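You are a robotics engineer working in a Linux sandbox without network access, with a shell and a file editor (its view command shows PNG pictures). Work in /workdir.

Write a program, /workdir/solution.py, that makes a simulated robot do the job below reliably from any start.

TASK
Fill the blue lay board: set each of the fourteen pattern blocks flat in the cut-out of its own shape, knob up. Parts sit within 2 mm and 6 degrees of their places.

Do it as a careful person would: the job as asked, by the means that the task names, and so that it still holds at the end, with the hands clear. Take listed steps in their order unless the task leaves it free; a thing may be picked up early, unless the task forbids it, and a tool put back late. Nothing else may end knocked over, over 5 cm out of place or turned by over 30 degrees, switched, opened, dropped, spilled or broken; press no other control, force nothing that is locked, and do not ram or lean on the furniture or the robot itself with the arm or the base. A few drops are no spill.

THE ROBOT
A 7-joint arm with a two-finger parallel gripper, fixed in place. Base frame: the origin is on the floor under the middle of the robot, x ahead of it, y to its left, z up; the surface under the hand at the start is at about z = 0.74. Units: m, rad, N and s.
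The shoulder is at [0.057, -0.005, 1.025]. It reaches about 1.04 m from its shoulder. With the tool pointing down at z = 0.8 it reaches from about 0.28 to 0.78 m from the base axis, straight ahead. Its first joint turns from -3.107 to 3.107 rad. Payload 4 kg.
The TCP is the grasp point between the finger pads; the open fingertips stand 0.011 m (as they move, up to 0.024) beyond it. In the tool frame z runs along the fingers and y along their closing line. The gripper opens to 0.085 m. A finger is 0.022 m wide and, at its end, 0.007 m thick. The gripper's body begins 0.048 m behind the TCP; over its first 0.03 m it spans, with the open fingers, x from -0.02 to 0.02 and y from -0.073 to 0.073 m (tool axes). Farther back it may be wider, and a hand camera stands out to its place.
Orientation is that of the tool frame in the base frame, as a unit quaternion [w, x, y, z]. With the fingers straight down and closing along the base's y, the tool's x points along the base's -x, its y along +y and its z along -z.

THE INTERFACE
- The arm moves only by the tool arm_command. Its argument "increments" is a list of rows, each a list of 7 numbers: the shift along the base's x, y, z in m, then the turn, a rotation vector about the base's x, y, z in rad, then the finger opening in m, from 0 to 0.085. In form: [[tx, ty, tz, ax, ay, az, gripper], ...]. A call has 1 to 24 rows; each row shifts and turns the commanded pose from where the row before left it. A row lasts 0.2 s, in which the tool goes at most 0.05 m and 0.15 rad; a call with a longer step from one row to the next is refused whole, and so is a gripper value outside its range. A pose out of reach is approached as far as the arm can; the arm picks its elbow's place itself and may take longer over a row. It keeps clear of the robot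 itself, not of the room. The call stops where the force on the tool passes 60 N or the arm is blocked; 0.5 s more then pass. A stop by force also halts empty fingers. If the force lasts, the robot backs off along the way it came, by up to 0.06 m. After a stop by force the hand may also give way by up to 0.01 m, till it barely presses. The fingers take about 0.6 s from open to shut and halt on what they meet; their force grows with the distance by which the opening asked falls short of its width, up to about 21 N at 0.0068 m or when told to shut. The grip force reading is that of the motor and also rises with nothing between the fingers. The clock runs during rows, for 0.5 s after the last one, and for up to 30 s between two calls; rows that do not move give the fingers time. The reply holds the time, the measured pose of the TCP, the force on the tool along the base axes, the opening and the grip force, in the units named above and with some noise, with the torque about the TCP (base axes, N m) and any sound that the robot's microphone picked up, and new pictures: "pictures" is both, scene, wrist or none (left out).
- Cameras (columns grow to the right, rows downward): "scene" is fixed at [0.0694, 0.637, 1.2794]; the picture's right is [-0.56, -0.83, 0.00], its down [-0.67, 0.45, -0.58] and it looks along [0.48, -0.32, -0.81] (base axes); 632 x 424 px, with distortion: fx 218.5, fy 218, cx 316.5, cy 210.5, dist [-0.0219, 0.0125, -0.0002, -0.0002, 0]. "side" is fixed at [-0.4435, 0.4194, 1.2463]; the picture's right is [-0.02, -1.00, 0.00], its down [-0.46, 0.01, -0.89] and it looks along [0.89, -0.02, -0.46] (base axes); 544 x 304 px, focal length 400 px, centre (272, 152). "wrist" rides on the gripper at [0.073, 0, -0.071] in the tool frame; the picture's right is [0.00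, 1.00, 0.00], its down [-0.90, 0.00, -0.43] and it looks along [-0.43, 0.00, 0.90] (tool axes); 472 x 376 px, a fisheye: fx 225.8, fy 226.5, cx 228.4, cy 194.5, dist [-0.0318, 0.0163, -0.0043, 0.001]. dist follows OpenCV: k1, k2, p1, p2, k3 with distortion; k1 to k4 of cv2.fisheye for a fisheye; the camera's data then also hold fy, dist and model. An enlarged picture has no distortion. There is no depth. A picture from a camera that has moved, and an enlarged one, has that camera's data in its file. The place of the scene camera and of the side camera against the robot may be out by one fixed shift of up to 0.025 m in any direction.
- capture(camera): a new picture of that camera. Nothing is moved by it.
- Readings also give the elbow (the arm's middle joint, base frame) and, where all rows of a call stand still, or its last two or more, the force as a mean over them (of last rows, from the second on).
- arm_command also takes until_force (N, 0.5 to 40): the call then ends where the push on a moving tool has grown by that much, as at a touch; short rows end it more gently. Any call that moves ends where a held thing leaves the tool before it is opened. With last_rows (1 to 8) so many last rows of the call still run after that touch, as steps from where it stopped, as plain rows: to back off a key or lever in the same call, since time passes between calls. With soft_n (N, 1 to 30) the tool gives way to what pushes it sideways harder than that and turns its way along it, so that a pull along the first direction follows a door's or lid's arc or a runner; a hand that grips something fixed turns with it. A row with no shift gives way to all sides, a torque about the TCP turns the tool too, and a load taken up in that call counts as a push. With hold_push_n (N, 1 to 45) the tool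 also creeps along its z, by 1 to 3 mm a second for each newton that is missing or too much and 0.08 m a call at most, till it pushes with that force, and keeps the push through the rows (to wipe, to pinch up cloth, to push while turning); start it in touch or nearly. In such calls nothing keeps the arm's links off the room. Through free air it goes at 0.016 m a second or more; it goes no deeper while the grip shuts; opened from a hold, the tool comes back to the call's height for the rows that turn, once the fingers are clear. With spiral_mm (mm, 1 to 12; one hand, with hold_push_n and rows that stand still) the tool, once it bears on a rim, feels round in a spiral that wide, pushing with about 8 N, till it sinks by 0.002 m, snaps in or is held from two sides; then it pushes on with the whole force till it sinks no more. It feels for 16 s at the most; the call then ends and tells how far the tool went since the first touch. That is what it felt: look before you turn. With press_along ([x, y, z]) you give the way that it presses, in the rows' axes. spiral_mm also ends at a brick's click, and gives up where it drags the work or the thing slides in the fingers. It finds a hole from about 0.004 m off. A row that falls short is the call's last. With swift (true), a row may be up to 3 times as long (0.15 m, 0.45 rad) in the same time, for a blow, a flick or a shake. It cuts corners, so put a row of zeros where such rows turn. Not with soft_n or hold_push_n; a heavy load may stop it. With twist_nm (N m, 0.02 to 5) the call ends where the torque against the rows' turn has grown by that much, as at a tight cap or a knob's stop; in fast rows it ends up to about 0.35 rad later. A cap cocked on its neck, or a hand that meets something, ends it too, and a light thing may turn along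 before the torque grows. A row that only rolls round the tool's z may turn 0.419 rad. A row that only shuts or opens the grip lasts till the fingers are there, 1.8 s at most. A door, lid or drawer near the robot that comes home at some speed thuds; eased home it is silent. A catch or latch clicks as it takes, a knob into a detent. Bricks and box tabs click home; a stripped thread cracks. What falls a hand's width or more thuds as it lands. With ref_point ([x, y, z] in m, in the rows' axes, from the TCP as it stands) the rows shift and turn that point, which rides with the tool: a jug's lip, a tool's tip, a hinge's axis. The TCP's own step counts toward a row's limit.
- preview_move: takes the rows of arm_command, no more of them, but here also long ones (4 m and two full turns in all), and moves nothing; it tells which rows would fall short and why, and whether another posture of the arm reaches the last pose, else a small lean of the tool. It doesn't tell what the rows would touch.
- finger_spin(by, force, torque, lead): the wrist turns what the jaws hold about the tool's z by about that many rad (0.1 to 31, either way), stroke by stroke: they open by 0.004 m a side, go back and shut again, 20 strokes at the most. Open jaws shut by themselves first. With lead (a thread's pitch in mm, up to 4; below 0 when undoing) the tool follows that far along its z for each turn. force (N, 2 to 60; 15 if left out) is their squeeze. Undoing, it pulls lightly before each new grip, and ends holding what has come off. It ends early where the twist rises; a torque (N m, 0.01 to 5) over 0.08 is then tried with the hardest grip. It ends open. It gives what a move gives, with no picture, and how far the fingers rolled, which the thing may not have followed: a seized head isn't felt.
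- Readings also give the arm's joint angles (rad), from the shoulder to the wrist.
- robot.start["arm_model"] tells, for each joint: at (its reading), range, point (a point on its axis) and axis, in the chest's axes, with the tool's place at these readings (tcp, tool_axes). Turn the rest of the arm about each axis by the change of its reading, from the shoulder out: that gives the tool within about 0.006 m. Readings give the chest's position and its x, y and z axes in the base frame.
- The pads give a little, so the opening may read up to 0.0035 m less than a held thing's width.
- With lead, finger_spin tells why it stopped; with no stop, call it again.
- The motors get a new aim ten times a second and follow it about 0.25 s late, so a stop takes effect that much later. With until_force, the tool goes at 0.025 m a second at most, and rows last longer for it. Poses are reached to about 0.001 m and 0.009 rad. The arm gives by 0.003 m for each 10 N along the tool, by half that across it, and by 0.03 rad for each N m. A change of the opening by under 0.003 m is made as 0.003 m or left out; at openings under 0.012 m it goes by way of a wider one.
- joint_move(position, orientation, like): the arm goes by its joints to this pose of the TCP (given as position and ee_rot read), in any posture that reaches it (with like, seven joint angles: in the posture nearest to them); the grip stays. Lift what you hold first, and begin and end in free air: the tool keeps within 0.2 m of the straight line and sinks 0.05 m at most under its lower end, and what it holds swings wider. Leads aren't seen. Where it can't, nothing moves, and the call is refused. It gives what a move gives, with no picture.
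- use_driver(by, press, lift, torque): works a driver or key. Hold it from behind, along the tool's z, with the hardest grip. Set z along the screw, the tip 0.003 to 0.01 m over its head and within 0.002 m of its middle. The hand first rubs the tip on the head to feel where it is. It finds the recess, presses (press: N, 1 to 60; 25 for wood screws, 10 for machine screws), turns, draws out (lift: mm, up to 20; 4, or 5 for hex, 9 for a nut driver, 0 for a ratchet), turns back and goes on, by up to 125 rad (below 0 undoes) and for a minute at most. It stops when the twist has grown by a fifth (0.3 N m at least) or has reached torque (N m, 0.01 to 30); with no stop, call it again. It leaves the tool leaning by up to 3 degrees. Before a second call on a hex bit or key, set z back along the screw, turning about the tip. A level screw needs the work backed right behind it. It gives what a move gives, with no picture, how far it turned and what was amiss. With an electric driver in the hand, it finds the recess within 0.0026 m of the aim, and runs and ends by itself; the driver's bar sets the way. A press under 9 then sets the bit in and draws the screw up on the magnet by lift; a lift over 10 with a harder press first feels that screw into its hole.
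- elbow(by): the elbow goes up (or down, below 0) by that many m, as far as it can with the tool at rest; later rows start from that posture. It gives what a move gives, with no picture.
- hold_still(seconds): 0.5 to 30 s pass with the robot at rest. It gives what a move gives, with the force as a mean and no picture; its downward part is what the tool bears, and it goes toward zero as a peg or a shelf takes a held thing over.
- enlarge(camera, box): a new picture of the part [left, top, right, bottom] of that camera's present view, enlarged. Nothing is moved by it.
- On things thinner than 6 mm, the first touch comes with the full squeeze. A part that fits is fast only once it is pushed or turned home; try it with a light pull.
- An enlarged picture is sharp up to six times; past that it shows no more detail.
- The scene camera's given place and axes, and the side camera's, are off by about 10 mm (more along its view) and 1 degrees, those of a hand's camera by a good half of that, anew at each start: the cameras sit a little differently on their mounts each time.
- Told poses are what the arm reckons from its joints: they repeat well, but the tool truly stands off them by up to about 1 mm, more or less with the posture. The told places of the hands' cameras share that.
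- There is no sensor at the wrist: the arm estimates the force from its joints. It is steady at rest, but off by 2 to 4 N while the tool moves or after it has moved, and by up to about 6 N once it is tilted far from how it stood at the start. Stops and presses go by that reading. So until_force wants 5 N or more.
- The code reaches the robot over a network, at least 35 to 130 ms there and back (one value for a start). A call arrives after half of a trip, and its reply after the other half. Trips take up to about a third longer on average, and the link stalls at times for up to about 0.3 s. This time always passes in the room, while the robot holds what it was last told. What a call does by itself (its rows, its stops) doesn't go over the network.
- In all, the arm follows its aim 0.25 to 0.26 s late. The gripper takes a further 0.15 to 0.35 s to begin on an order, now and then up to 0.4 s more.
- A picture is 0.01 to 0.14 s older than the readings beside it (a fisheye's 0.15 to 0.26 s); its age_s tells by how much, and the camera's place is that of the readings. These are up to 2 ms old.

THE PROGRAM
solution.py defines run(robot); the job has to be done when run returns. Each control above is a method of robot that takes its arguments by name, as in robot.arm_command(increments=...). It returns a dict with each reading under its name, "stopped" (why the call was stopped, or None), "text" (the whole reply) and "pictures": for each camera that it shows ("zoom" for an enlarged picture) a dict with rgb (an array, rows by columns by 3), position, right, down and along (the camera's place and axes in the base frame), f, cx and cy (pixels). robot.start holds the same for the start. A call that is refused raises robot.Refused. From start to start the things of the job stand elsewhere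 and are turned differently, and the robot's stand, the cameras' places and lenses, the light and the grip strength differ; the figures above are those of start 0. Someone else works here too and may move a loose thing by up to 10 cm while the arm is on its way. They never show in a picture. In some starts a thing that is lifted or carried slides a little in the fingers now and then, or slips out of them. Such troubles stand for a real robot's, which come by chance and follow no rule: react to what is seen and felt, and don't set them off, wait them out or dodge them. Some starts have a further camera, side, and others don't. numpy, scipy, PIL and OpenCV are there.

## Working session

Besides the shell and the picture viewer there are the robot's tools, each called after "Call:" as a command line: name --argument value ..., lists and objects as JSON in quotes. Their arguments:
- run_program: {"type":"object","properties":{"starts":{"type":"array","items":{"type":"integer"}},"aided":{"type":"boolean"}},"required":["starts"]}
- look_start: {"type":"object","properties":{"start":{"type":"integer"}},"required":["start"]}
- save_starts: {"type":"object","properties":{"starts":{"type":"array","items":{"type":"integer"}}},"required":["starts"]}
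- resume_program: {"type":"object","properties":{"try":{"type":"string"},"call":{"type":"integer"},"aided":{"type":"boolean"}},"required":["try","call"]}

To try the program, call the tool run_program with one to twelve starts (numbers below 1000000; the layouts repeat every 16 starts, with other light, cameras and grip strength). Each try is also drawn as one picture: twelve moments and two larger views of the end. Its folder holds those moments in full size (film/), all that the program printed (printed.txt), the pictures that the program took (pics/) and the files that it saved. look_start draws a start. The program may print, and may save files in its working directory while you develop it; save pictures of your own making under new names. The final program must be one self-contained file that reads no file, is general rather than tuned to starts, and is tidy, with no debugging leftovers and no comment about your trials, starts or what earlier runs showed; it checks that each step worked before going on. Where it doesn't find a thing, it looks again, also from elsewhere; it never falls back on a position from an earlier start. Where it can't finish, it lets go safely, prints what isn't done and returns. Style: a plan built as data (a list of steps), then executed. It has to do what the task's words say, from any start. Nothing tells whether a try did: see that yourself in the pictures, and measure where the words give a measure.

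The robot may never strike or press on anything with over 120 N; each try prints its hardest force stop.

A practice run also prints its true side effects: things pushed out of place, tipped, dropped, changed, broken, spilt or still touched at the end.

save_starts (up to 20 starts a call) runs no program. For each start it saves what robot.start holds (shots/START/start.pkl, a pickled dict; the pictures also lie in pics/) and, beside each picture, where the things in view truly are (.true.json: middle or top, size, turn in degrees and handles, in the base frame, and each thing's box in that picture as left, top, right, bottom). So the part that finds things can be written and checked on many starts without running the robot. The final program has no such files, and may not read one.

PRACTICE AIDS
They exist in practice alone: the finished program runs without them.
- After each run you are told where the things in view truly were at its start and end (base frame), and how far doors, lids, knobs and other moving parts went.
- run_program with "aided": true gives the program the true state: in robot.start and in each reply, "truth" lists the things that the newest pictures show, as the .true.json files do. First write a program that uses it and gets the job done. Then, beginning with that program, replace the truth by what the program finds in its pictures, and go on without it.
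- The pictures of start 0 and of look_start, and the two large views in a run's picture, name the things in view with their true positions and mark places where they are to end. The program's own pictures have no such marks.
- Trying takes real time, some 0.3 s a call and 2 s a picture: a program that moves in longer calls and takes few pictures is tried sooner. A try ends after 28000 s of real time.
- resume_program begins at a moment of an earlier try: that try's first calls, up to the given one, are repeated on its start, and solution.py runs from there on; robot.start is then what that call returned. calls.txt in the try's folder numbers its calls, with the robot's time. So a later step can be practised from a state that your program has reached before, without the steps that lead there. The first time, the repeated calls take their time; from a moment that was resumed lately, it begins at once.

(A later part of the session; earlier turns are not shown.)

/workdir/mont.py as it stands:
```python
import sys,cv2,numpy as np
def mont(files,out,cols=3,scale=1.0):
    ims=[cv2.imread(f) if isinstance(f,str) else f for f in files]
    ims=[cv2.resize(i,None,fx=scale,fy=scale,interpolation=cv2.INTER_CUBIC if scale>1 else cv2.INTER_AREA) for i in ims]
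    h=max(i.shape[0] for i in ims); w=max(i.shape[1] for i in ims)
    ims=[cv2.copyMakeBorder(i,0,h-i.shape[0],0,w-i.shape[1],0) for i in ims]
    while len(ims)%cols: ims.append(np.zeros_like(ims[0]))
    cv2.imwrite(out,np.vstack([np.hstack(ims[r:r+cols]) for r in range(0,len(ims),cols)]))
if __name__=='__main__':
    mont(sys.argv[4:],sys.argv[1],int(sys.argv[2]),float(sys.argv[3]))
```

View /workdir/v/a.png

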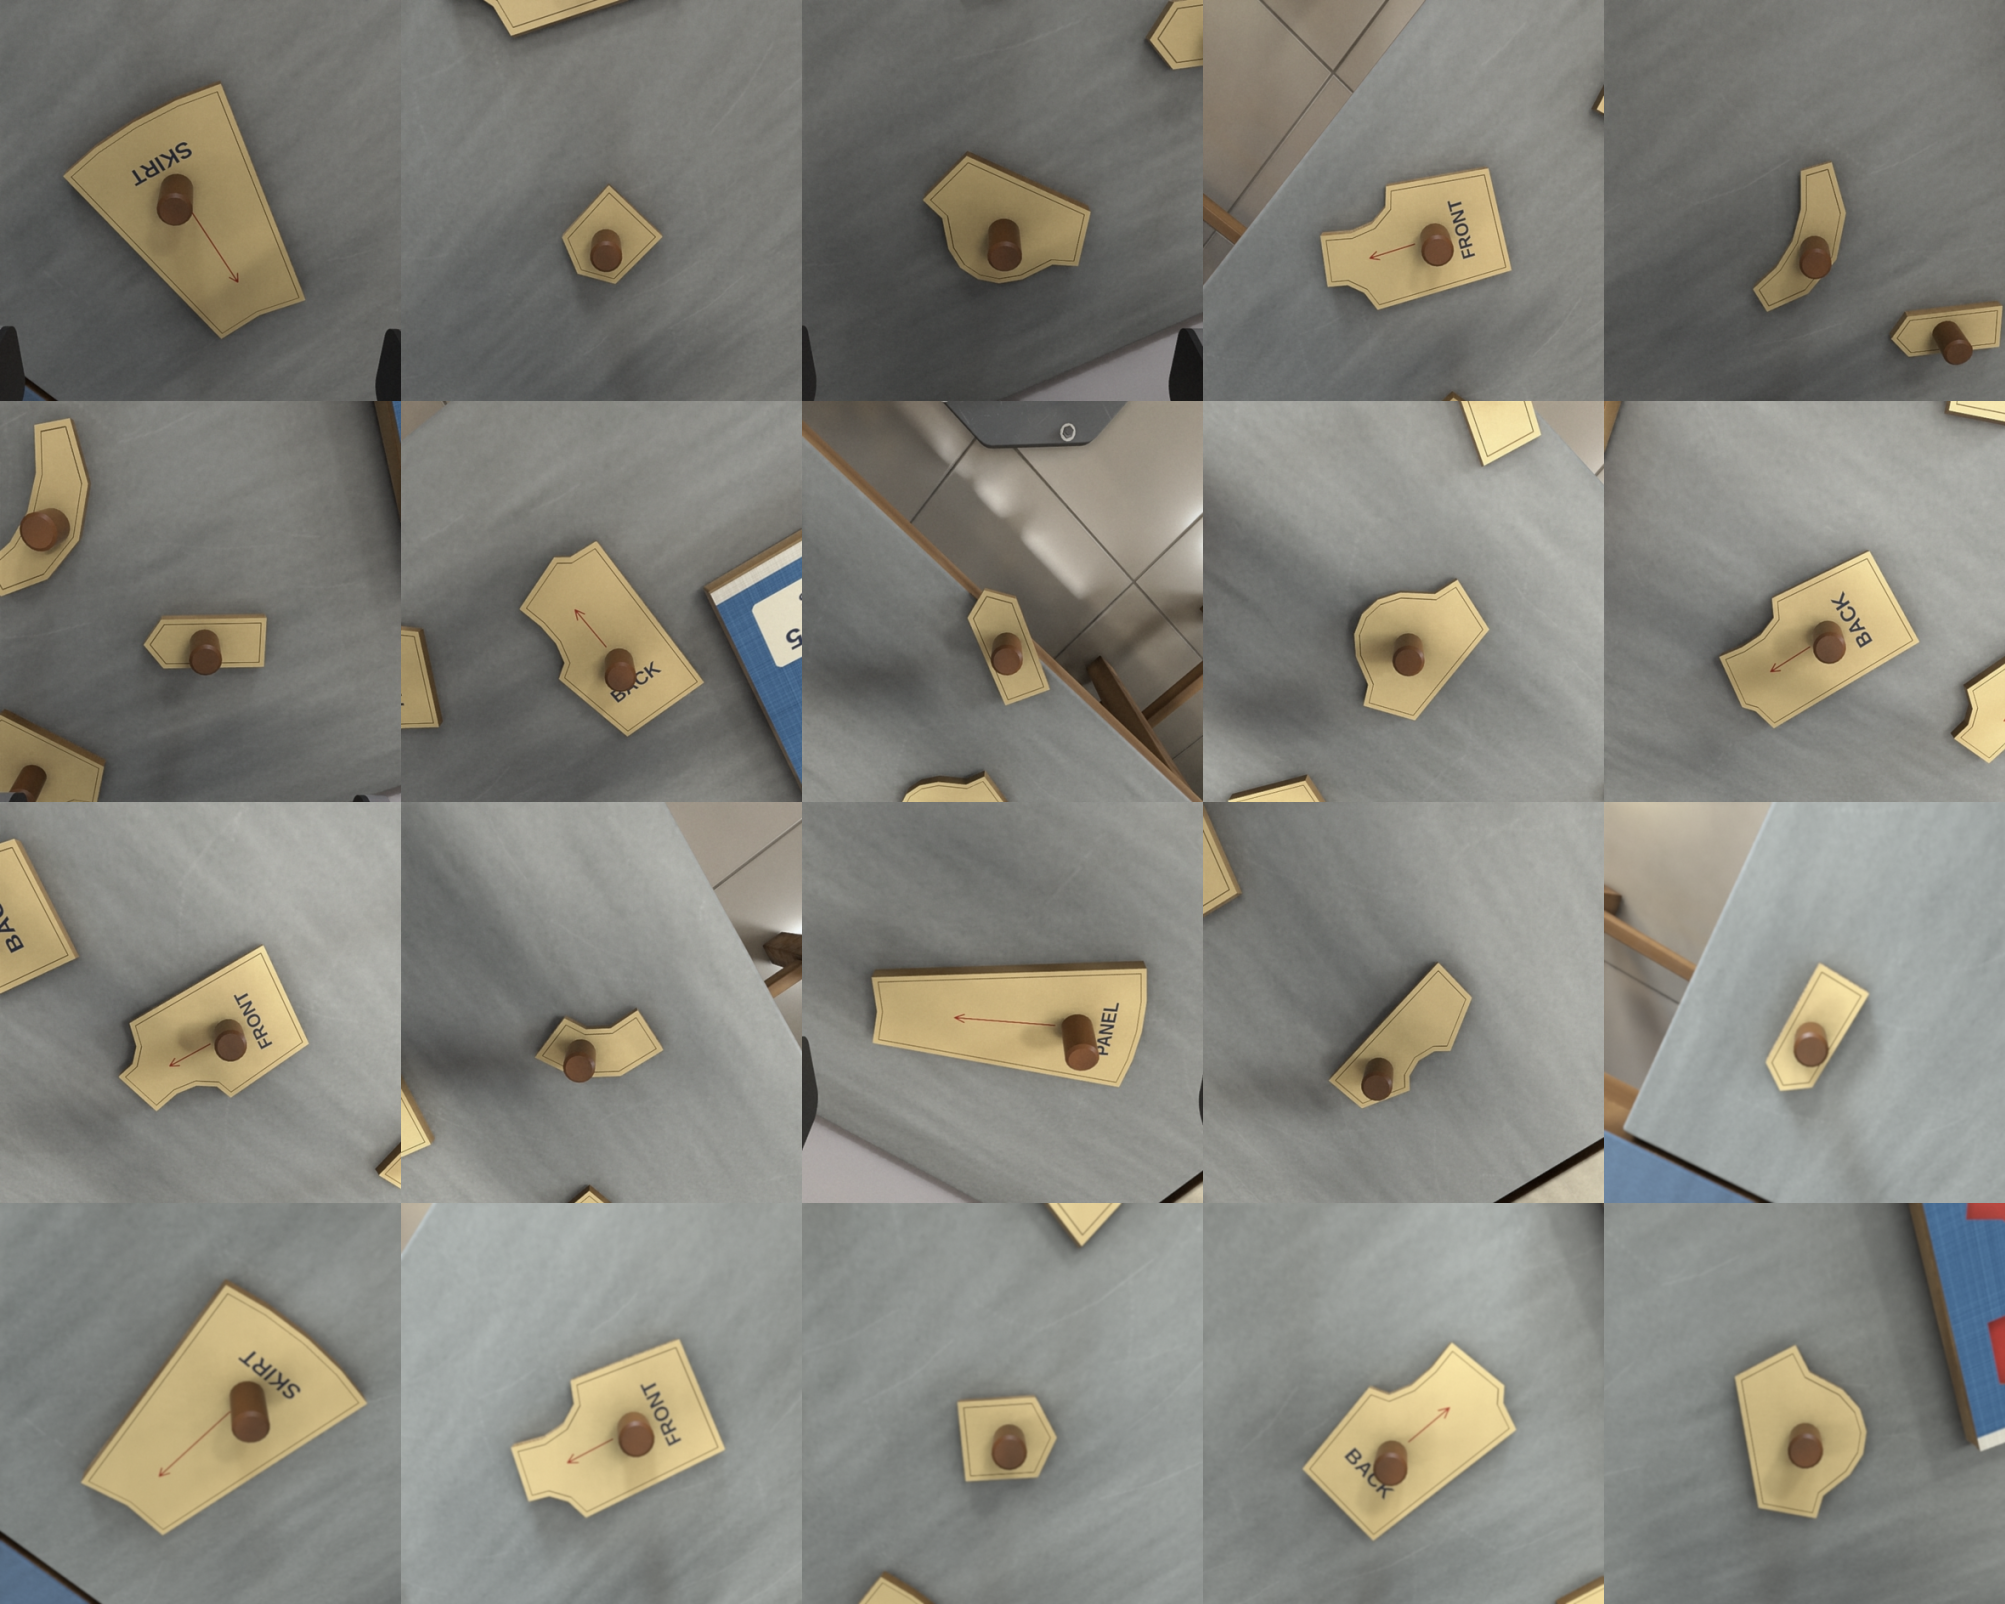

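```bash
cd /workdir; cat > vis0.py <<'EOF'
import numpy as np, cv2, pickle
from scipy.spatial.transform import Rotation as Rot
from scipy.optimize import least_squares
from scipy import ndimage as ndi
ZB=0.758
def rotv(v): return Rot.from_rotvec(v).as_matrix()
class View:
    def __init__(s,pic,off=0.0):
        s.rgb=pic['rgb']; s.R0=Rot.from_matrix(np.c_[pic['right'],pic['down'],pic['along']]).as_matrix(); s.p0=np.array(pic['position'],float)
        s.f=np.array([pic['f'],pic.get('fy',pic['f'])]); s.c=np.array([pic['cx'],pic['cy']])+off; s.R,s.p=s.R0,s.p0
        s.model=pic.get('model'); s.dist=pic.get('dist')
    def fix(s,d):
        s.p=s.p0+s.R0@d[:3]; s.R=s.R0@rotv(d[3:]); return s
    def project(s,P):
        q=(P-s.p)@s.R; x=q[...,:2]/q[...,2:]
        if s.model=='fisheye':
            r=np.linalg.norm(q[...,:2],axis=-1,keepdims=True); t=np.arctan2(r,q[...,2:]); k=s.dist
            x=q[...,:2]/np.maximum(r,1e-9)*t*(1+k[0]*t**2+k[1]*t**4+k[2]*t**6+k[3]*t**8)
        return x*s.f+s.c
    def plane(s,u,z):
        d=np.c_[(u-s.c)/s.f,np.ones(len(u))]@s.R.T
        return s.p+d*((z-s.p[2])/d[:,2])[:,None]
def sample(img,u):
    return ndi.map_coordinates(img,[u[...,1],u[...,0]],order=1,mode='nearest')
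def holes(v,ch=2):
    im=cv2.GaussianBlur(v.rgb.astype(np.float32),(0,0),0.8); r,g,b=im.transpose(2,0,1); s=r+g+b+20
    blue=(b-r)/s>0.0; red=(r-g)/s>0.25
    n,lab=cv2.connectedComponents((~blue).astype(np.uint8),connectivity=4); out=[]
    B=v.rgb[...,ch].astype(np.float32); B=cv2.GaussianBlur(B,(0,0),0.6)
    for i in range(1,n):
        m=lab==i
        if m.sum()<150 or red[m].mean()<0.5 or m[0].any() or m[-1].any() or m[:,0].any() or m[:,-1].any(): continue
        c=max(cv2.findContours(m.astype(np.uint8),cv2.RETR_EXTERNAL,cv2.CHAIN_APPROX_NONE)[0],key=len)[:,0].astype(float)
        c=ndi.gaussian_filter1d(c,1.2,axis=0,mode='wrap'); t=np.roll(c,-1,0)-np.roll(c,1,0); t/=np.linalg.norm(t,axis=1)[:,None]; nn=np.c_[-t[:,1],t[:,0]]
        o=np.arange(-3.5,4.6,0.25); pr=sample(B,c[:,None]+nn[:,None]*o[:,None]); gr=ndi.gaussian_filter1d(pr,2.5,axis=1,order=1,mode='nearest')
        k=np.clip(gr.argmax(1),1,len(o)-2); I=np.arange(len(c)); a,b_,d=gr[I,k-1],gr[I,k],gr[I,k+1]
        e=o[k]+0.25*np.clip(0.5*(a-d)/(a-2*b_+d-1e-9),-1,1)
        out.append(c+nn*e[:,None])
    return out
def centroid(P):
    x,y=P[:,0],P[:,1]; w=x*np.roll(y,-1)-np.roll(x,-1)*y; A=w.sum()/2
    return np.array([((x+np.roll(x,-1))*w).sum(),((y+np.roll(y,-1))*w).sum()])/(6*A),abs(A)
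def calibrate(views,H,sp=0.0007,sr=0.0015):
    C=[np.array([centroid(v.fix(np.zeros(6)).plane(h,ZB))[0] for h in hs]) for v,hs in zip(views,H)]
    ref=C[-1]; idx=[]
    for c in C:
        sh=(ref[None]-c[:,None]).reshape(-1,2); sh=sh[np.linalg.norm(sh,axis=1)<0.05]
        best=min(sh,key=lambda s:np.minimum(np.linalg.norm(c[:,None]+s-ref[None],axis=2).min(1),0.015).sum())
        idx.append(np.linalg.norm(c[:,None]+best-ref[None],axis=2).argmin(1))
    n=len(views)
    def res(x):
        d=x[:6]; e=x[6:].reshape(n,6); cs=[np.array([centroid(v.fix(d+ee).plane(h,ZB))[0] for h in hs]) for v,hs,ee in zip(views,H,e)]
        a=np.vstack(cs); ii=np.concatenate(idx); m=np.array([a[ii==k].mean(0) for k in range(len(ref))])
        return np.r_[((a-m[ii])/0.00005).ravel(),(e/np.r_[[sp]*3,[sr]*3]).ravel(),d/np.r_[[0.01]*3,[0.02]*3]]
    r=least_squares(res,np.zeros(6+6*n),x_scale=1e-3,loss='soft_l1',f_scale=2)
    k=sum(map(len,H))*2
    return r.x[:6],r.x[6:].reshape(n,6),np.sqrt(np.mean(res(r.x)[:k]**2))*0.05
if __name__=='__main__':
    np.set_printoptions(precision=2,suppress=True,linewidth=150)
    for s in (1,12):
        L=pickle.load(open(f'runs/003_start{s}/log.pkl','rb'))
        V=[View(r['pictures']['zoom']) for t,r in L if t=='board']; H=[holes(v) for v in V]
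        print([len(h) for h in H],[v.f[0] for v in V])
        d,e,rms=calibrate(V,H); print(d*1e3,rms); print(e*1e3)
        T=[View(r['pictures']['zoom']).fix(d+e[-1]) for t,r in L if t=='tile']
        ref=[centroid(V[-1].plane(h,ZB)) for h in H[-1]]
        for t in T:
            dd=[]
            for h in holes(t):
                P=t.plane(h,ZB); c,A=centroid(P); k=np.argmin([np.linalg.norm(c-r[0]) for r in ref]); per=np.linalg.norm(P-np.roll(P,1,0),axis=1).sum()
                dd.append(np.r_[c-ref[k][0],(A-ref[k][1])/per]*1e3)
            print(t.f[0],len(dd),np.mean(dd,0) if dd else '')
        pickle.dump((d,e),open(f'cal{s}.pkl','wb'))
EOF
time python3 vis0.py
```

```text
[14, 14, 14, 14, 14] [np.float64(209.1), np.float64(322.2), np.float64(208.1), np.float64(247.3), np.float64(110.0)]
[ -0.86 -58.25 187.43 -10.02   0.29   0.38] 0.06505882308313
[[ -0.38   1.61  -0.69  -0.64   0.51   0.26]
 [  0.01 -15.26  35.12   0.12  -0.14   1.24]
 [  0.65   0.8   -0.78  -0.94  -0.74   0.86]
 [ -0.23 -14.59  34.71  -0.56   0.51  -0.32]
 [ -0.01   1.27 -35.28   2.45  -0.15  -2.49]]
233.7 1 [0.08 0.01 0.  ]
557.9 2 [-0.25  0.17 -0.04]
402.2 5 [0.12 0.14 0.05]
595.6 3 [-0.19  0.18 -0.02]
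234.2 3 [0.17 0.1  0.06]
550.6 4 [0.1  0.1  0.04]
[14, 14, 14, 14, 14] [np.float64(212.3), np.float64(324.0), np.float64(211.3), np.float64(247.3), np.float64(110.0)]
[-1.   -2.45 23.43  4.47 -6.65  0.89] 0.12716779224152328
[[-0.13  0.3  -0.59 -1.45 -0.07 -1.17]
 [-0.47 -0.89  1.46 -0.35  1.63  1.4 ]
 [ 0.46 -0.01 -0.42  0.61 -2.27  0.6 ]
 [-0.34 -0.68  1.32 -1.95  1.16 -0.24]
 [ 0.49  1.65 -1.29  6.46 -0.69 -0.53]]
234.3 2 [0.33 0.59 0.13]
554.0 2 [-0.28 -0.06  0.33]
405.0 5 [0.12 1.   0.32]
593.9 2 [-0.83  0.16  0.37]
233.7 3 [-0.09  1.07  0.33]
557.5 4 [-0.41  1.02  0.5 ]
real	0m8.693s
user	0m7.833s
sys	0m0.291s
```

```bash
cd /workdir; python3 - <<'EOF'
import re
s=open('vis0.py').read()
a=s.index("    n=len(views)\n"); b=s.index("if __name__")
s=s[:a]+'''    n=len(views); x=np.r_[np.zeros(6+6*n),ref.ravel()]
    for it in range(2):
        U=[]
        for v,hs,ee in zip(views,H,x[6:6+6*n].reshape(n,6)):
            v.fix(x[:6]+ee); U.append(v.project(np.array([np.r_[centroid(v.plane(h,ZB))[0],ZB] for h in hs])))
        def res(x):
            d=x[:6]; e=x[6:6+6*n].reshape(n,6); P=np.c_[x[6+6*n:].reshape(-1,2),np.full(len(ref),ZB)]
            r=[(v.fix(d+ee).project(P[i])-u).ravel()/0.08 for v,u,i,ee in zip(views,U,idx,e)]
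            return np.r_[np.concatenate(r),(e/np.r_[[sp]*3,[sr]*3]).ravel(),d/np.r_[[0.01]*3,[0.02]*3]]
        x=least_squares(res,x,x_scale=1e-3).x
    k=sum(map(len,H))*2
    return x[:6],x[6:6+6*n].reshape(n,6),np.sqrt(np.mean(res(x)[:k]**2))*0.08
'''+s[b:]
s=s.replace("V=[View(r['pictures']['zoom']) for t,r in L if t=='board']; H=[holes(v) for v in V]","V=[View(r['pictures']['zoom'],OFF) for t,r in L if t=='board']; H=[holes(v) for v in V]")
s=s.replace("T=[View(r['pictures']['zoom']).fix","T=[View(r['pictures']['zoom'],OFF).fix")
s=s.replace("    for s in (1,12):","    for s,OFF in ((1,0),(1,-0.5),(12,0),(12,-0.5)):")
open('vis0.py','w').write(s)
EOF
time python3 vis0.py
```

```text
[14, 14, 14, 14, 14] [np.float64(209.1), np.float64(322.2), np.float64(208.1), np.float64(247.3), np.float64(110.0)]
[  0.18  -4.6   -3.59 -11.48  -2.44   6.26] 0.15775790014078647
[[-0.29  0.28 -0.54 -0.25  0.21 -0.  ]
 [-0.5   0.1   0.14 -1.03  0.58  1.57]
 [ 0.32 -0.2  -0.25 -1.61 -1.39  0.95]
 [-0.02 -0.53  0.19 -1.92  0.83 -0.42]
 [ 0.49  0.33  0.44  4.76 -0.25 -2.06]]
233.7 1 [0.35 0.08 0.02]
557.9 2 [-1.3   0.32 -0.22]
402.2 5 [0.52 0.42 0.19]
595.6 3 [-1.06  0.62 -0.14]
234.2 3 [0.61 0.45 0.23]
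550.6 4 [0.18 0.48 0.16]
[14, 14, 14, 14, 14] [np.float64(209.1), np.float64(322.2), np.float64(208.1), np.float64(247.3), np.float64(110.0)]
[-0.35 -5.03 -3.1  -9.83 -1.86  4.12] 0.1645503771707517
[[-0.2   0.33 -0.59 -0.17  0.84  0.11]
 [-0.26  0.21  0.18 -0.93 -0.25  1.25]
 [ 0.1  -0.17 -0.19 -2.65 -1.62  0.7 ]
 [ 0.   -0.41  0.19 -1.3   0.91 -0.26]
 [ 0.36  0.01  0.39  5.    0.1  -1.78]]
233.7 1 [-0.04 -0.46 -0.03]
557.9 2 [-2.2  -0.67 -0.29]
402.2 5 [-0.01 -0.15  0.15]
595.6 3 [-1.9  -0.15 -0.2 ]
234.2 3 [0.2  0.1  0.21]
550.6 4 [-0.6  -0.1   0.11]
[14, 14, 14, 14, 14] [np.float64(212.3), np.float64(324.0), np.float64(211.3), np.float64(247.3), np.float64(110.0)]
[-0.87  0.6  14.09  4.39 -8.78  3.89] 0.08772587860165652
[[-0.15  0.03 -0.31 -0.37  0.08 -1.  ]
 [-0.45 -0.35  0.01 -0.8   1.28  1.23]
 [ 0.42 -0.14 -0.03  0.07 -1.28  0.99]
 [-0.27  0.01 -0.05 -1.37  0.6  -0.36]
 [ 0.44  0.46  0.45  2.49 -0.72 -0.85]]
234.3 2 [0.34 0.61 0.13]
554.0 2 [-0.28 -0.06  0.34]
405.0 5 [0.13 1.04 0.33]
593.9 2 [-0.86  0.17  0.39]
233.7 3 [-0.09  1.12  0.34]
557.5 4 [-0.42  1.06  0.52]
[14, 14, 14, 14, 14] [np.float64(212.3), np.float64(324.0), np.float64(211.3), np.float64(247.3), np.float64(110.0)]
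[-1.37  0.15 14.43  5.72 -8.4   2.65] 0.0907155766940765
[[-0.05  0.09 -0.35 -0.31  0.64 -0.92]
 [-0.23 -0.23  0.05 -0.57  0.5   0.93]
 [ 0.21 -0.12 -0.   -0.86 -1.58  0.72]
 [-0.26  0.11 -0.04 -0.76  0.73 -0.17]
 [ 0.32  0.14  0.41  2.54 -0.34 -0.55]]
234.3 2 [0.43 0.03 0.09]
554.0 2 [-0.22 -1.28  0.28]
405.0 5 [0.17 0.33 0.29]
593.9 2 [-0.93 -0.96  0.32]
233.7 3 [-0.13  0.62  0.32]
557.5 4 [-0.55  0.17  0.48]
real	0m2.890s
user	0m3.022s
sys	0m0.214s
```

```bash
cd /workdir; cat > t1.py <<'EOF'
from vis0 import *
from mont import mont
np.set_printoptions(precision=2,suppress=True,linewidth=170)
for s in (1,12):
    L=pickle.load(open(f'runs/003_start{s}/log.pkl','rb'))
    F=View([r['pictures']['wrist'] for t,r in L if t=='boardfish'][-1])
    T=[View(r['pictures']['zoom']) for t,r in L if t=='board'][-1:]+[View(r['pictures']['zoom']) for t,r in L if t=='tile']
    print(s,[ (v.f[0],tuple(v.c)) for v in T])
    print([np.round((v.p-F.p)*1e3,2) for v in T]); print([np.round(Rot.from_matrix(F.R.T@v.R).as_rotvec()*1e3,1) for v in T])
    def und(v,u):
        x=(u-v.c)/v.f
        if v.model=='fisheye': x=cv2.fisheye.undistortPoints(u[None].astype(float),np.array([[v.f[0],0,v.c[0]],[0,v.f[1],v.c[1]],[0,0,1]]),np.array(v.dist))[0]
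        return x
    ref=np.array([centroid(und(F,h))[0] for h in holes(F)])
    for v in T:
        o=[]
        for h in holes(v):
            c=centroid(und(v,h))[0]; k=np.linalg.norm(ref-c,axis=1).argmin(); o.append((k,np.round(c,2).tolist(),np.round((c-ref[k])*1e3,1).tolist()))
        print(v.f[0],sorted(o)[:5])
    if s==12: mont([F.rgb[...,::-1]]+[v.rgb[...,::-1] for v in T],'v/a.png',4,0.9)
EOF
python3 t1.py | sed 's/np.int64//g; s/np.float64//g; s/array//g'
```

```text
1 [((110.0), ((235.8), (235.8))), ((233.7), ((-29.4), (501.0))), ((557.9), ((-66.6), (344.3))), ((402.2), ((238.7), (550.0))), ((595.6), ((237.1), (337.6))), ((234.2), ((502.0), (502.0))), ((550.6), ((539.3), (341.4)))]
[([0., 0., 0.]), ([0., 0., 0.]), ([0. , 0.1, 0.1]), ([0. , 0.1, 0.1]), ([0. , 0.1, 0.1]), ([0. , 0.1, 0.1]), ([0. , 0.1, 0.1])]
[([-0.1, -0. ,  0.2]), ([-0.1, -0.1,  0.2]), ([-0.2, -0.1,  0.2]), ([-0.2, -0.2,  0.2]), ([-0.2, -0.2,  0.2]), ([-0.3, -0.3,  0.2]), ([-0.3, -0.3,  0.2])]
110.0 [((0), [-0.04, -0.94], [1.1, -0.1]), ((1), [0.3, -0.61], [2.2, -1.3]), ((2), [0.66, -0.65], [2.0, -0.8]), ((3), [-0.11, -0.68], [1.3, -0.1]), ((4), [-0.54, -0.68], [1.1, 0.1])]
233.7 [((2), [0.66, -0.65], [2.0, 1.4])]
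557.9 [((11), [0.29, -0.08], [3.4, 1.1]), ((12), [0.57, -0.08], [2.8, 1.4])]
402.2 [((0), [-0.04, -0.94], [4.1, 3.2]), ((1), [0.3, -0.61], [2.5, 1.6]), ((3), [-0.11, -0.68], [3.7, 2.3]), ((5), [-0.1, -0.42], [4.1, 2.2]), ((6), [-0.43, -0.42], [4.4, 2.6])]
595.6 [((5), [-0.1, -0.42], [4.0, 2.3]), ((9), [0.05, -0.07], [3.5, 2.5]), ((10), [-0.22, -0.07], [3.8, 2.6])]
234.2 [((4), [-0.54, -0.68], [4.0, 3.2]), ((6), [-0.43, -0.42], [4.2, 1.7]), ((7), [-0.68, -0.4], [5.3, 4.1])]
550.6 [((6), [-0.43, -0.42], [4.7, 3.0]), ((7), [-0.68, -0.4], [5.9, 4.2]), ((8), [-0.54, -0.16], [4.5, 3.8]), ((13), [-0.49, 0.04], [4.2, 2.2])]
12 [((110.0), ((235.8), (235.8))), ((234.3), ((-30.7), (502.4))), ((554.0), ((-68.7), (347.3))), ((405.0), ((233.9), (552.7))), ((593.9), ((233.9), (343.6))), ((233.7), ((500.9), (500.9))), ((557.5), ((537.8), (347.5)))]
[([ 0. , -0.1,  0.1]), ([-0.1, -0.1,  0.1]), ([-0.1, -0.1,  0.1]), ([-0.1, -0.1,  0.1]), ([-0.1, -0.1,  0.1]), ([-0.1, -0.1,  0.1]), ([-0.1, -0.1,  0.1])]
[([0. , 0.2, 0.1]), ([0.1, 0.1, 0.2]), ([0.1, 0.1, 0.3]), ([ 0.1, -0. ,  0.3]), ([ 0.1, -0. ,  0.4]), ([ 0.1, -0.1,  0.5]), ([ 0.1, -0.2,  0.5])]
110.0 [((0), [-0.04, -1.06], [0.8, 5.1]), ((1), [0.34, -0.69], [0.3, 3.5]), ((2), [0.75, -0.75], [-1.2, 4.6]), ((3), [-0.12, -0.76], [0.5, 4.0]), ((4), [-0.59, -0.76], [1.0, 2.8])]
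234.3 [((1), [0.34, -0.69], [0.9, 8.5]), ((2), [0.74, -0.74], [-2.3, 9.9])]
554.0 [((11), [0.33, -0.1], [0.8, 5.8]), ((12), [0.63, -0.1], [-1.2, 5.8])]
405.0 [((0), [-0.04, -1.05], [4.8, 13.4]), ((1), [0.34, -0.69], [1.0, 10.1]), ((3), [-0.11, -0.76], [4.7, 10.1]), ((5), [-0.1, -0.47], [4.0, 7.2]), ((6), [-0.45, -0.46], [6.2, 7.5])]
593.9 [((9), [-0.23, -0.08], [3.6, 5.9]), ((10), [0.07, -0.08], [2.3, 5.9])]
233.7 [((4), [-0.58, -0.75], [7.0, 9.2]), ((6), [-0.45, -0.46], [5.5, 6.6]), ((7), [-0.72, -0.43], [6.4, 6.7])]
557.5 [((6), [-0.45, -0.46], [6.4, 8.0]), ((7), [-0.72, -0.43], [7.3, 7.4]), ((8), [-0.56, -0.17], [5.3, 5.8]), ((13), [-0.51, 0.04], [4.1, 4.4])]
```

View /workdir/v/a.png

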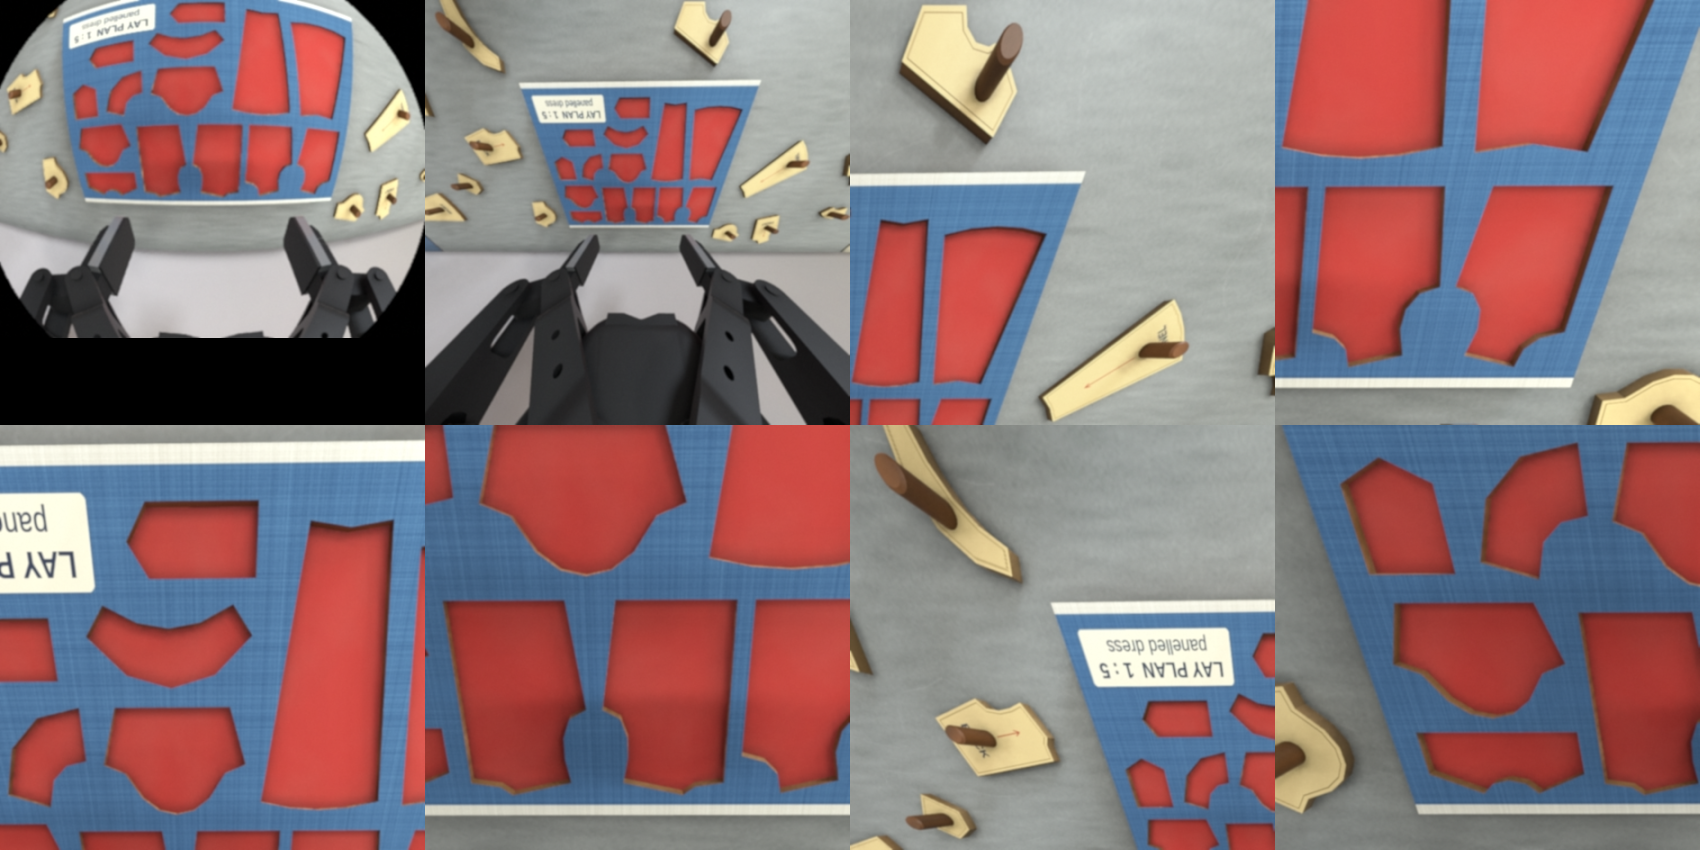

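```bash
cd /workdir; cat > t2.py <<'EOF'
from vis0 import *
np.set_printoptions(precision=2,suppress=True,linewidth=170)
for s in (1,12):
  for ch in (2,):
    L=pickle.load(open(f'runs/003_start{s}/log.pkl','rb'))
    V=[View(r['pictures']['zoom']) for t,r in L if t in('board','tile')]; g=np.array([0,1,2,3,4]+[4]*6)
    H=[holes(v,ch) for v in V]
    d,e,rms=calibrate(V[:5],H[:5])
    ref=np.array([centroid(V[0].fix(d+e[0]).plane(h,ZB))[0] for h in H[0]])
    U=[];I=[]
    for v,hs,k in zip(V,H,g):
        v.fix(d+e[k]); c=np.array([np.r_[centroid(v.plane(h,ZB))[0],ZB] for h in hs]); U.append(v.project(c)); I.append(np.linalg.norm(c[:,None,:2]-ref[None],axis=2).argmin(1))
    for free in (0,1):
        def res(x):
            P=np.c_[x[41:].reshape(-1,2),np.full(14,ZB)]; r=[]
            for v,u,i,k in zip(V,U,I,g):
                v.fix(x[:6]+x[6:36].reshape(5,6)[k]); q=(P[i]-v.p)@v.R; q=q[:,:2]/q[:,2:]
                r.append((((q*(1+x[38])+x[39:41])*v.f+v.c+x[36:38]*100)-u).ravel()/0.08)
            return np.r_[np.concatenate(r),(x[6:36].reshape(5,6)/np.r_[[7e-4]*3,[1.5e-3]*3]).ravel(),x[38:41]/(0.05 if free else 1e-6)]
        r=least_squares(res,np.r_[d,e.ravel(),np.zeros(5),ref.ravel()],x_scale=1e-3); x=r.x
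        sd=np.sqrt(np.diag(np.linalg.inv(r.jac.T@r.jac)))
        print(s,ch,'d',x[:6]*1e3,sd[:6]*1e3,'off',x[36:38]*100,'intr',x[38:41]*1e3,sd[38:41]*1e3,'rms',np.sqrt(np.mean(r.fun[:-33]**2))*0.08)
        if not free: print(x[6:36].reshape(5,6)*1e3)
EOF
python3 t2.py
```

```text
1 2 d [  0.15  -4.05  -6.21 -12.45  -5.69  13.4 ] [ 1.84  0.78  2.32  0.9  18.78 38.79] off [-0.33  0.01] intr [-0. -0.  0.] [0. 0. 0.] rms 0.17509643284507065
[[-0.04  0.35 -0.17  0.34 -0.18 -0.57]
 [-0.38  0.24  0.02 -0.15  0.61  1.37]
 [ 0.2  -0.25  0.05 -0.87 -1.4   0.51]
 [ 0.13 -0.44  0.04 -1.48  0.78 -0.72]
 [ 0.08  0.1   0.06  2.16  0.2  -0.59]]
1 2 d [ -0.02  -3.84  -6.14 -11.5   -7.66  16.26] [ 1.87  2.14  2.44 12.22 19.15 39.61] off [-0.33  0.01] intr [-1.53 -1.56 -0.54] [24.83  0.51 12.2 ] rms 0.17403050126132585
12 2 d [ -0.41   0.69  12.08   4.14 -21.17  30.12] [ 1.35  0.81  2.18  0.88 18.02 38.09] off [-0.49 -0.41] intr [ 0. -0. -0.] [0. 0. 0.] rms 0.15214621459960875
[[ 0.19  0.17  0.07  0.21  0.23 -1.12]
 [-0.11 -0.23 -0.03  0.22  0.87  1.1 ]
 [ 0.15 -0.14  0.3   0.95 -1.46  0.72]
 [-0.08  0.19 -0.07 -0.41  0.75 -0.2 ]
 [-0.15  0.01 -0.27 -0.98 -0.39 -0.51]]
12 2 d [ -0.47  -0.31  11.71  -1.35 -24.67  35.95] [ 1.4   2.15  2.33 12.11 18.44 38.89] off [-0.49 -0.41] intr [12.64 -1.78  5.82] [25.43  0.5  12.2 ] rms 0.15070270855164702
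```

```bash
cd /workdir; cat > t3.py <<'EOF'
from vis0 import *
np.set_printoptions(precision=2,suppress=True,linewidth=170)
# lateral colour: shift between channels on grey/black features (fingers) and per-view residuals
for s in (1,12):
    L=pickle.load(open(f'runs/003_start{s}/log.pkl','rb'))
    V=[View(r['pictures']['zoom']) for t,r in L if t in('board','tile')]; g=np.array([0,1,2,3,4]+[4]*6)
    for vi in (0,4):
        im=V[vi].rgb.astype(np.float32); G=cv2.GaussianBlur(im,(0,0),1.0)
        sat=(G.max(2)-G.min(2))/(G.max(2)+10); ok=cv2.erode((sat<0.2).astype(np.uint8),np.ones((11,11)))>0
        gy,gx=np.gradient(G[...,1]); yy,xx=np.mgrid[:472,:472]-235.5; m=ok&(np.hypot(gx,gy)>4)
        for ch in (0,2):
            A=np.c_[gx[m],gy[m],(gx*xx+gy*yy)[m]/236,G[...,1][m],np.ones(m.sum())]
            print(s,vi,ch,m.sum(),np.linalg.lstsq(A,G[...,ch][m],rcond=None)[0][:3])
    H=[holes(v,2) for v in V]
    d,e,rms=calibrate(V[:5],H[:5])
    ref=np.array([centroid(V[0].fix(d+e[0]).plane(h,ZB))[0] for h in H[0]])
    U=[];I=[]
    for v,hs,k in zip(V,H,g):
        v.fix(d+e[k]); c=np.array([np.r_[centroid(v.plane(h,ZB))[0],ZB] for h in hs]); U.append(v.project(c)); I.append(np.linalg.norm(c[:,None,:2]-ref[None],axis=2).argmin(1))
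    def res(x):
        P=np.c_[x[41:].reshape(-1,2),np.full(14,ZB)]; r=[]
        for v,u,i,k in zip(V,U,I,g):
            v.fix(x[:6]+x[6:36].reshape(5,6)[k]); q=v.project(P[i])+x[36:38]*100; rr=(q-235.5)/236
            r.append((q+rr*(x[38]*100+x[39]*100*(rr**2).sum(1)[:,None])-u).ravel()/0.08)
        return np.r_[np.concatenate(r),(x[6:36].reshape(5,6)/np.r_[[7e-4]*3,[1.5e-3]*3]).ravel(),x[:6]/0.02,x[40]/1e-6]
    r=least_squares(res,np.r_[d,e.ravel(),np.zeros(5),ref.ravel()],x_scale=1e-3); x=r.x
    print('off',x[36:38]*100,'rad',x[38:40]*100,'rms',np.sqrt(np.mean(r.fun[:-37]**2))*0.08)
    k=0
    for u in U: print('  ',np.sqrt(np.mean(r.fun[k:k+2*len(u)]**2)).round(1),end=''); k+=2*len(u)
    print()
EOF
python3 t3.py; python3 -c "
import pickle,cv2
from mont import mont
o=[]
for s in (1,12):
    L=pickle.load(open(f'runs/003_start{s}/log.pkl','rb'))
    V=[r['pictures']['zoom']['rgb'] for t,r in L if t in('tile',)]
    c=V[3][130:230,40:190]
    o+=[c[...,::-1]]+[cv2.cvtColor(c[...,k],cv2.COLOR_GRAY2BGR) for k in (2,)]
o=[cv2.resize(i,None,fx=5,fy=5,interpolation=cv2.INTER_NEAREST) for i in o]
mont(o,'v/a.png',2,1)
"
```

```text
1 0 0 10386 [ 0.   -0.01  0.06]
1 0 2 10386 [ 0.01 -0.    0.09]
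1 4 0 16106 [-0.   -0.01  0.02]
1 4 2 16106 [-0.01 -0.05  0.08]
off [-0.3   0.08] rad [ 0.45 -0.67] rms 0.17091504304412142
   1.3   1.0   1.0   0.8   4.6   0.6   0.9   1.1   1.6   1.5   1.8
12 0 0 11527 [0.01 0.   0.16]
12 0 2 11527 [0.02 0.1  0.22]
12 4 0 18281 [-0.01 -0.01  0.04]
12 4 2 18281 [-0.   -0.04  0.08]
off [-0.46 -0.28] rad [ 0.78 -1.07] rms 0.1366659855329932
   1.1   1.3   1.0   0.8   3.3   1.9   1.9   1.2   1.2   1.5   1.5
```

View /workdir/v/a.png

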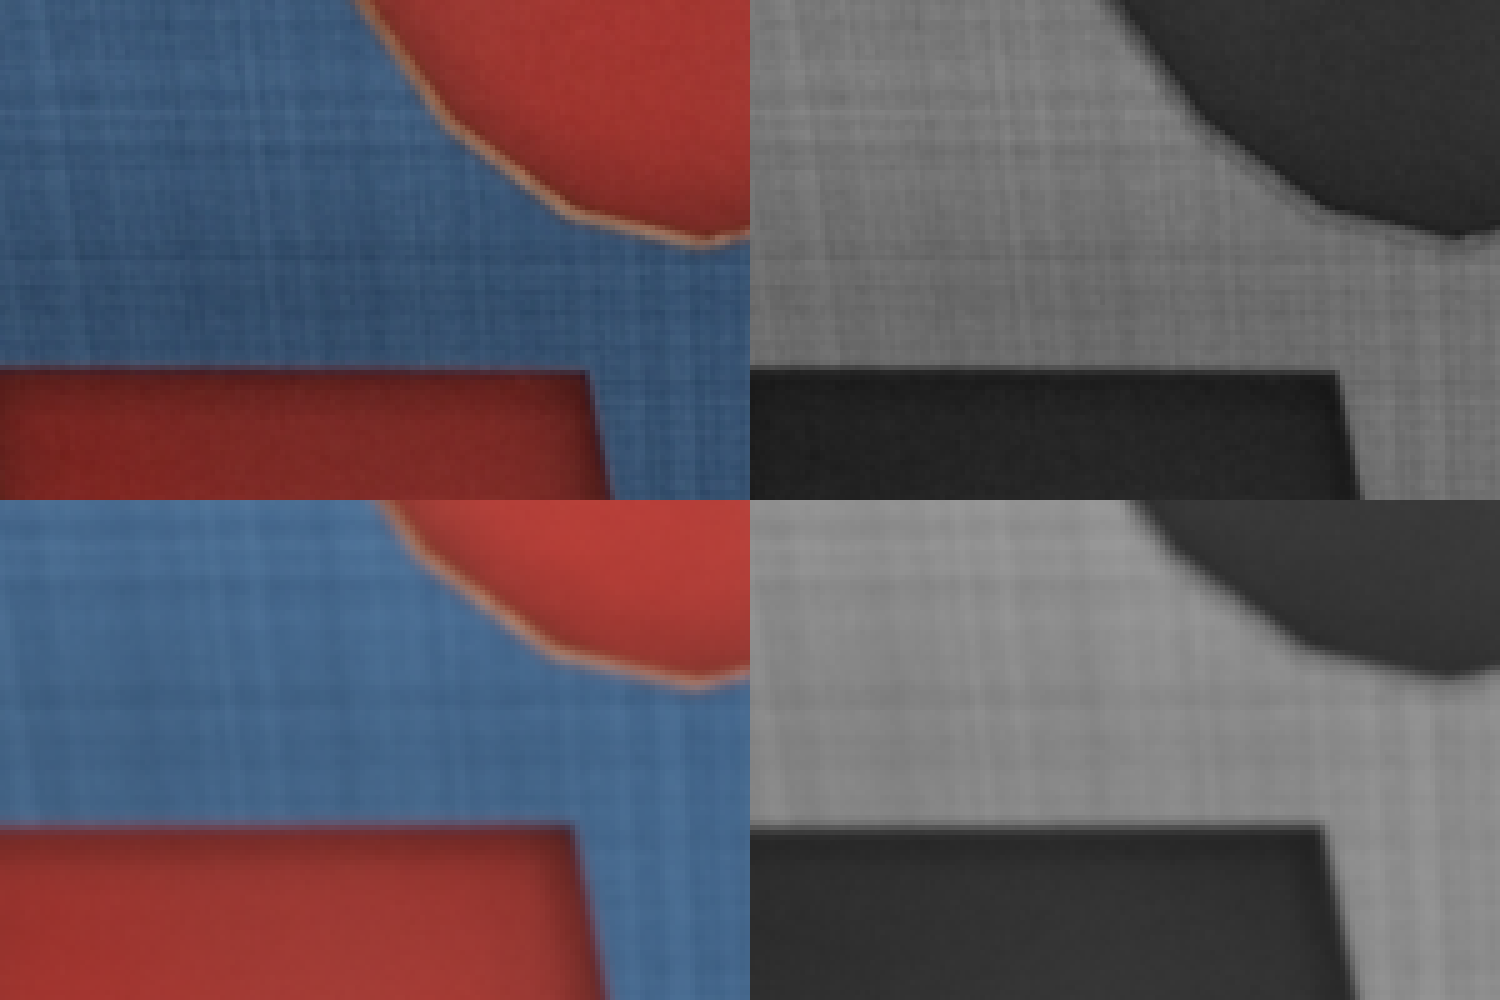

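```bash
cd /workdir; sed -i 's/B=v.rgb\[...,ch\].astype(np.float32);/B=v.rgb[...,2].astype(np.float32)-v.rgb[...,0];/' vis0.py; python3 t3.py | grep -v "^1. \|^1 "
cat > t4.py <<'EOF'
from vis0 import *
np.set_printoptions(precision=2,suppress=True,linewidth=170)
def normals(Q):
    t=np.roll(Q,-1,0)-Q; l=np.linalg.norm(t,axis=1); t/=l[:,None]; return t,np.c_[t[:,1],-t[:,0]],l
def area(Q): return (Q[:,0]*np.roll(Q[:,1],-1)-Q[:,1]*np.roll(Q[:,0],-1)).sum()/2
def dots(Q,step=0.001,skip=0.0008):
    t,n,l=normals(Q); P=[];N=[];E=[]
    for i in range(len(Q)):
        s=np.linspace(skip,l[i]-skip,max(2,int(l[i]/step))); P.append(Q[i]+s[:,None]*t[i]); N.append(np.tile(n[i],(len(s),1))); E+=[i]*len(s)
    return np.vstack(P),np.vstack(N),np.array(E)
def peak(score,o):
    k=np.clip(score.argmax(1),1,len(o)-2); I=np.arange(len(score)); a,b,c=score[I,k-1],score[I,k],score[I,k+1]
    return o[k]+(o[1]-o[0])*np.clip(0.5*(a-c)/(a-2*b+c-1e-9),-1,1),b
def edges(v,P,N,z):
    P3=np.c_[P,np.full(len(P),z)]; N3=np.c_[N,np.zeros(len(P))]; u=v.project(P3); sc=np.linalg.norm(v.project(P3+N3*1e-4)-u,axis=1)*1e4
    o=np.arange(-5,5.01,0.25); img=v.rgb[...,2].astype(np.float32)-v.rgb[...,0]
    pr=sample(img,v.project(P3[:,None]+N3[:,None]*(o[None,:,None]/sc[:,None,None])))
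    e,g=peak(ndi.gaussian_filter1d(pr,3,axis=1,order=1,mode='nearest'),o)
    ok=(u>6).all(1)&(u<465).all(1)&(g>2)&(abs(e)<3.5)
    return P+N*(e/sc)[:,None],ok,sc
M={}
for s in (1,12):
    L=pickle.load(open(f'runs/003_start{s}/log.pkl','rb'))
    V=[View(r['pictures']['zoom'],-0.4) for t,r in L if t in('board','tile')]
    H=[holes(v) for v in V[:5]]
    d,e,rms=calibrate(V[:4]+[V[7]],H[:4]+[holes(V[7])]) if 0 else calibrate(V[:4],H[:4]); print(d*1e3,rms)
    pickle.dump(d,open(f'cal{s}.pkl','wb'))
    polys=[]
    for h in H[1]:
        P=V[1].fix(d+e[1]).plane(h,ZB)[:,:2]
        if area(P)<0: P=P[::-1]
        polys.append(cv2.approxPolyDP((P*1e3).astype(np.float32),0.45,True)[:,0]/1e3)
    # register the tiles
    P,N,_=map(np.concatenate,zip(*[dots(Q) for Q in polys]))
    et=np.zeros(6)
    for it in range(4):
        obs=[]
        for v in V[5:]:
            X,ok,sc=edges(v.fix(d+et),P,N,ZB); obs.append((v,v.project(np.c_[X,np.full(len(X),ZB)][ok]),ok,sc[ok]))
        f=lambda x:np.concatenate([((v.fix(d+x).plane(u,ZB)[:,:2]-P[ok])*N[ok]).sum(1) for v,u,ok,sc in obs])*1e4
        et=least_squares(f,et,x_scale=1e-3,loss='soft_l1').x
    print(et*1e3)
    pts=np.vstack([v.fix(d+et).plane(u,ZB)[:,:2] for v,u,ok,sc in obs]); M[s]=(polys,pts)
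    print([len(q) for q in polys])
pickle.dump(M,open('M.pkl','wb'))
polys,pts=M[1]; im=np.full((1300,1750,3),255,np.uint8); T=lambda p:np.c_[(0.175-p[:,1])*5000,(0.655-p[:,0])*5000]
for i,Q in enumerate(polys):
    cv2.polylines(im,[(T(Q)*16).astype(np.int32)],True,(0,200,0),1,cv2.LINE_AA,4); cv2.putText(im,str(i),tuple(T(Q).mean(0).astype(int)),0,1,(0,0,0))
    for p in T(Q): cv2.circle(im,tuple(p.astype(int)),4,(255,0,0),1)
for p in T(pts): im[int(p[1]):int(p[1])+2,int(p[0]):int(p[0])+2]=(0,0,255)
cv2.imwrite('v/a.png',im)
EOF
python3 t4.py
```

```text
off [-0.5  -0.42] rad [-0.36  0.61] rms 0.05269725427145991
   0.4   0.6   0.4   0.4   1.0   1.4   0.9   0.8   0.6   0.7   0.6
off [-0.57 -0.59] rad [-0.03  0.22] rms 0.05811971652696531
   0.5   0.6   0.6   0.6   0.9   0.9   0.5   0.7   0.5   1.6   0.9
[ -0.51  -3.95  -8.04 -12.89   0.16   0.1 ] 0.026700631469377872
[ 0.45  0.27  0.83  3.87  0.37 -0.92]
[12, 17, 17, 13, 16, 11, 17, 17, 20, 17, 12, 16, 20, 13]
[-1.33  0.99 10.24  2.93 -6.66 -2.56] 0.03274173185710985
[ 0.47  0.6   0.97  3.5  -0.15 -0.46]
[19, 13, 18, 13, 16, 12, 15, 19, 19, 17, 12, 18, 19, 13]
```

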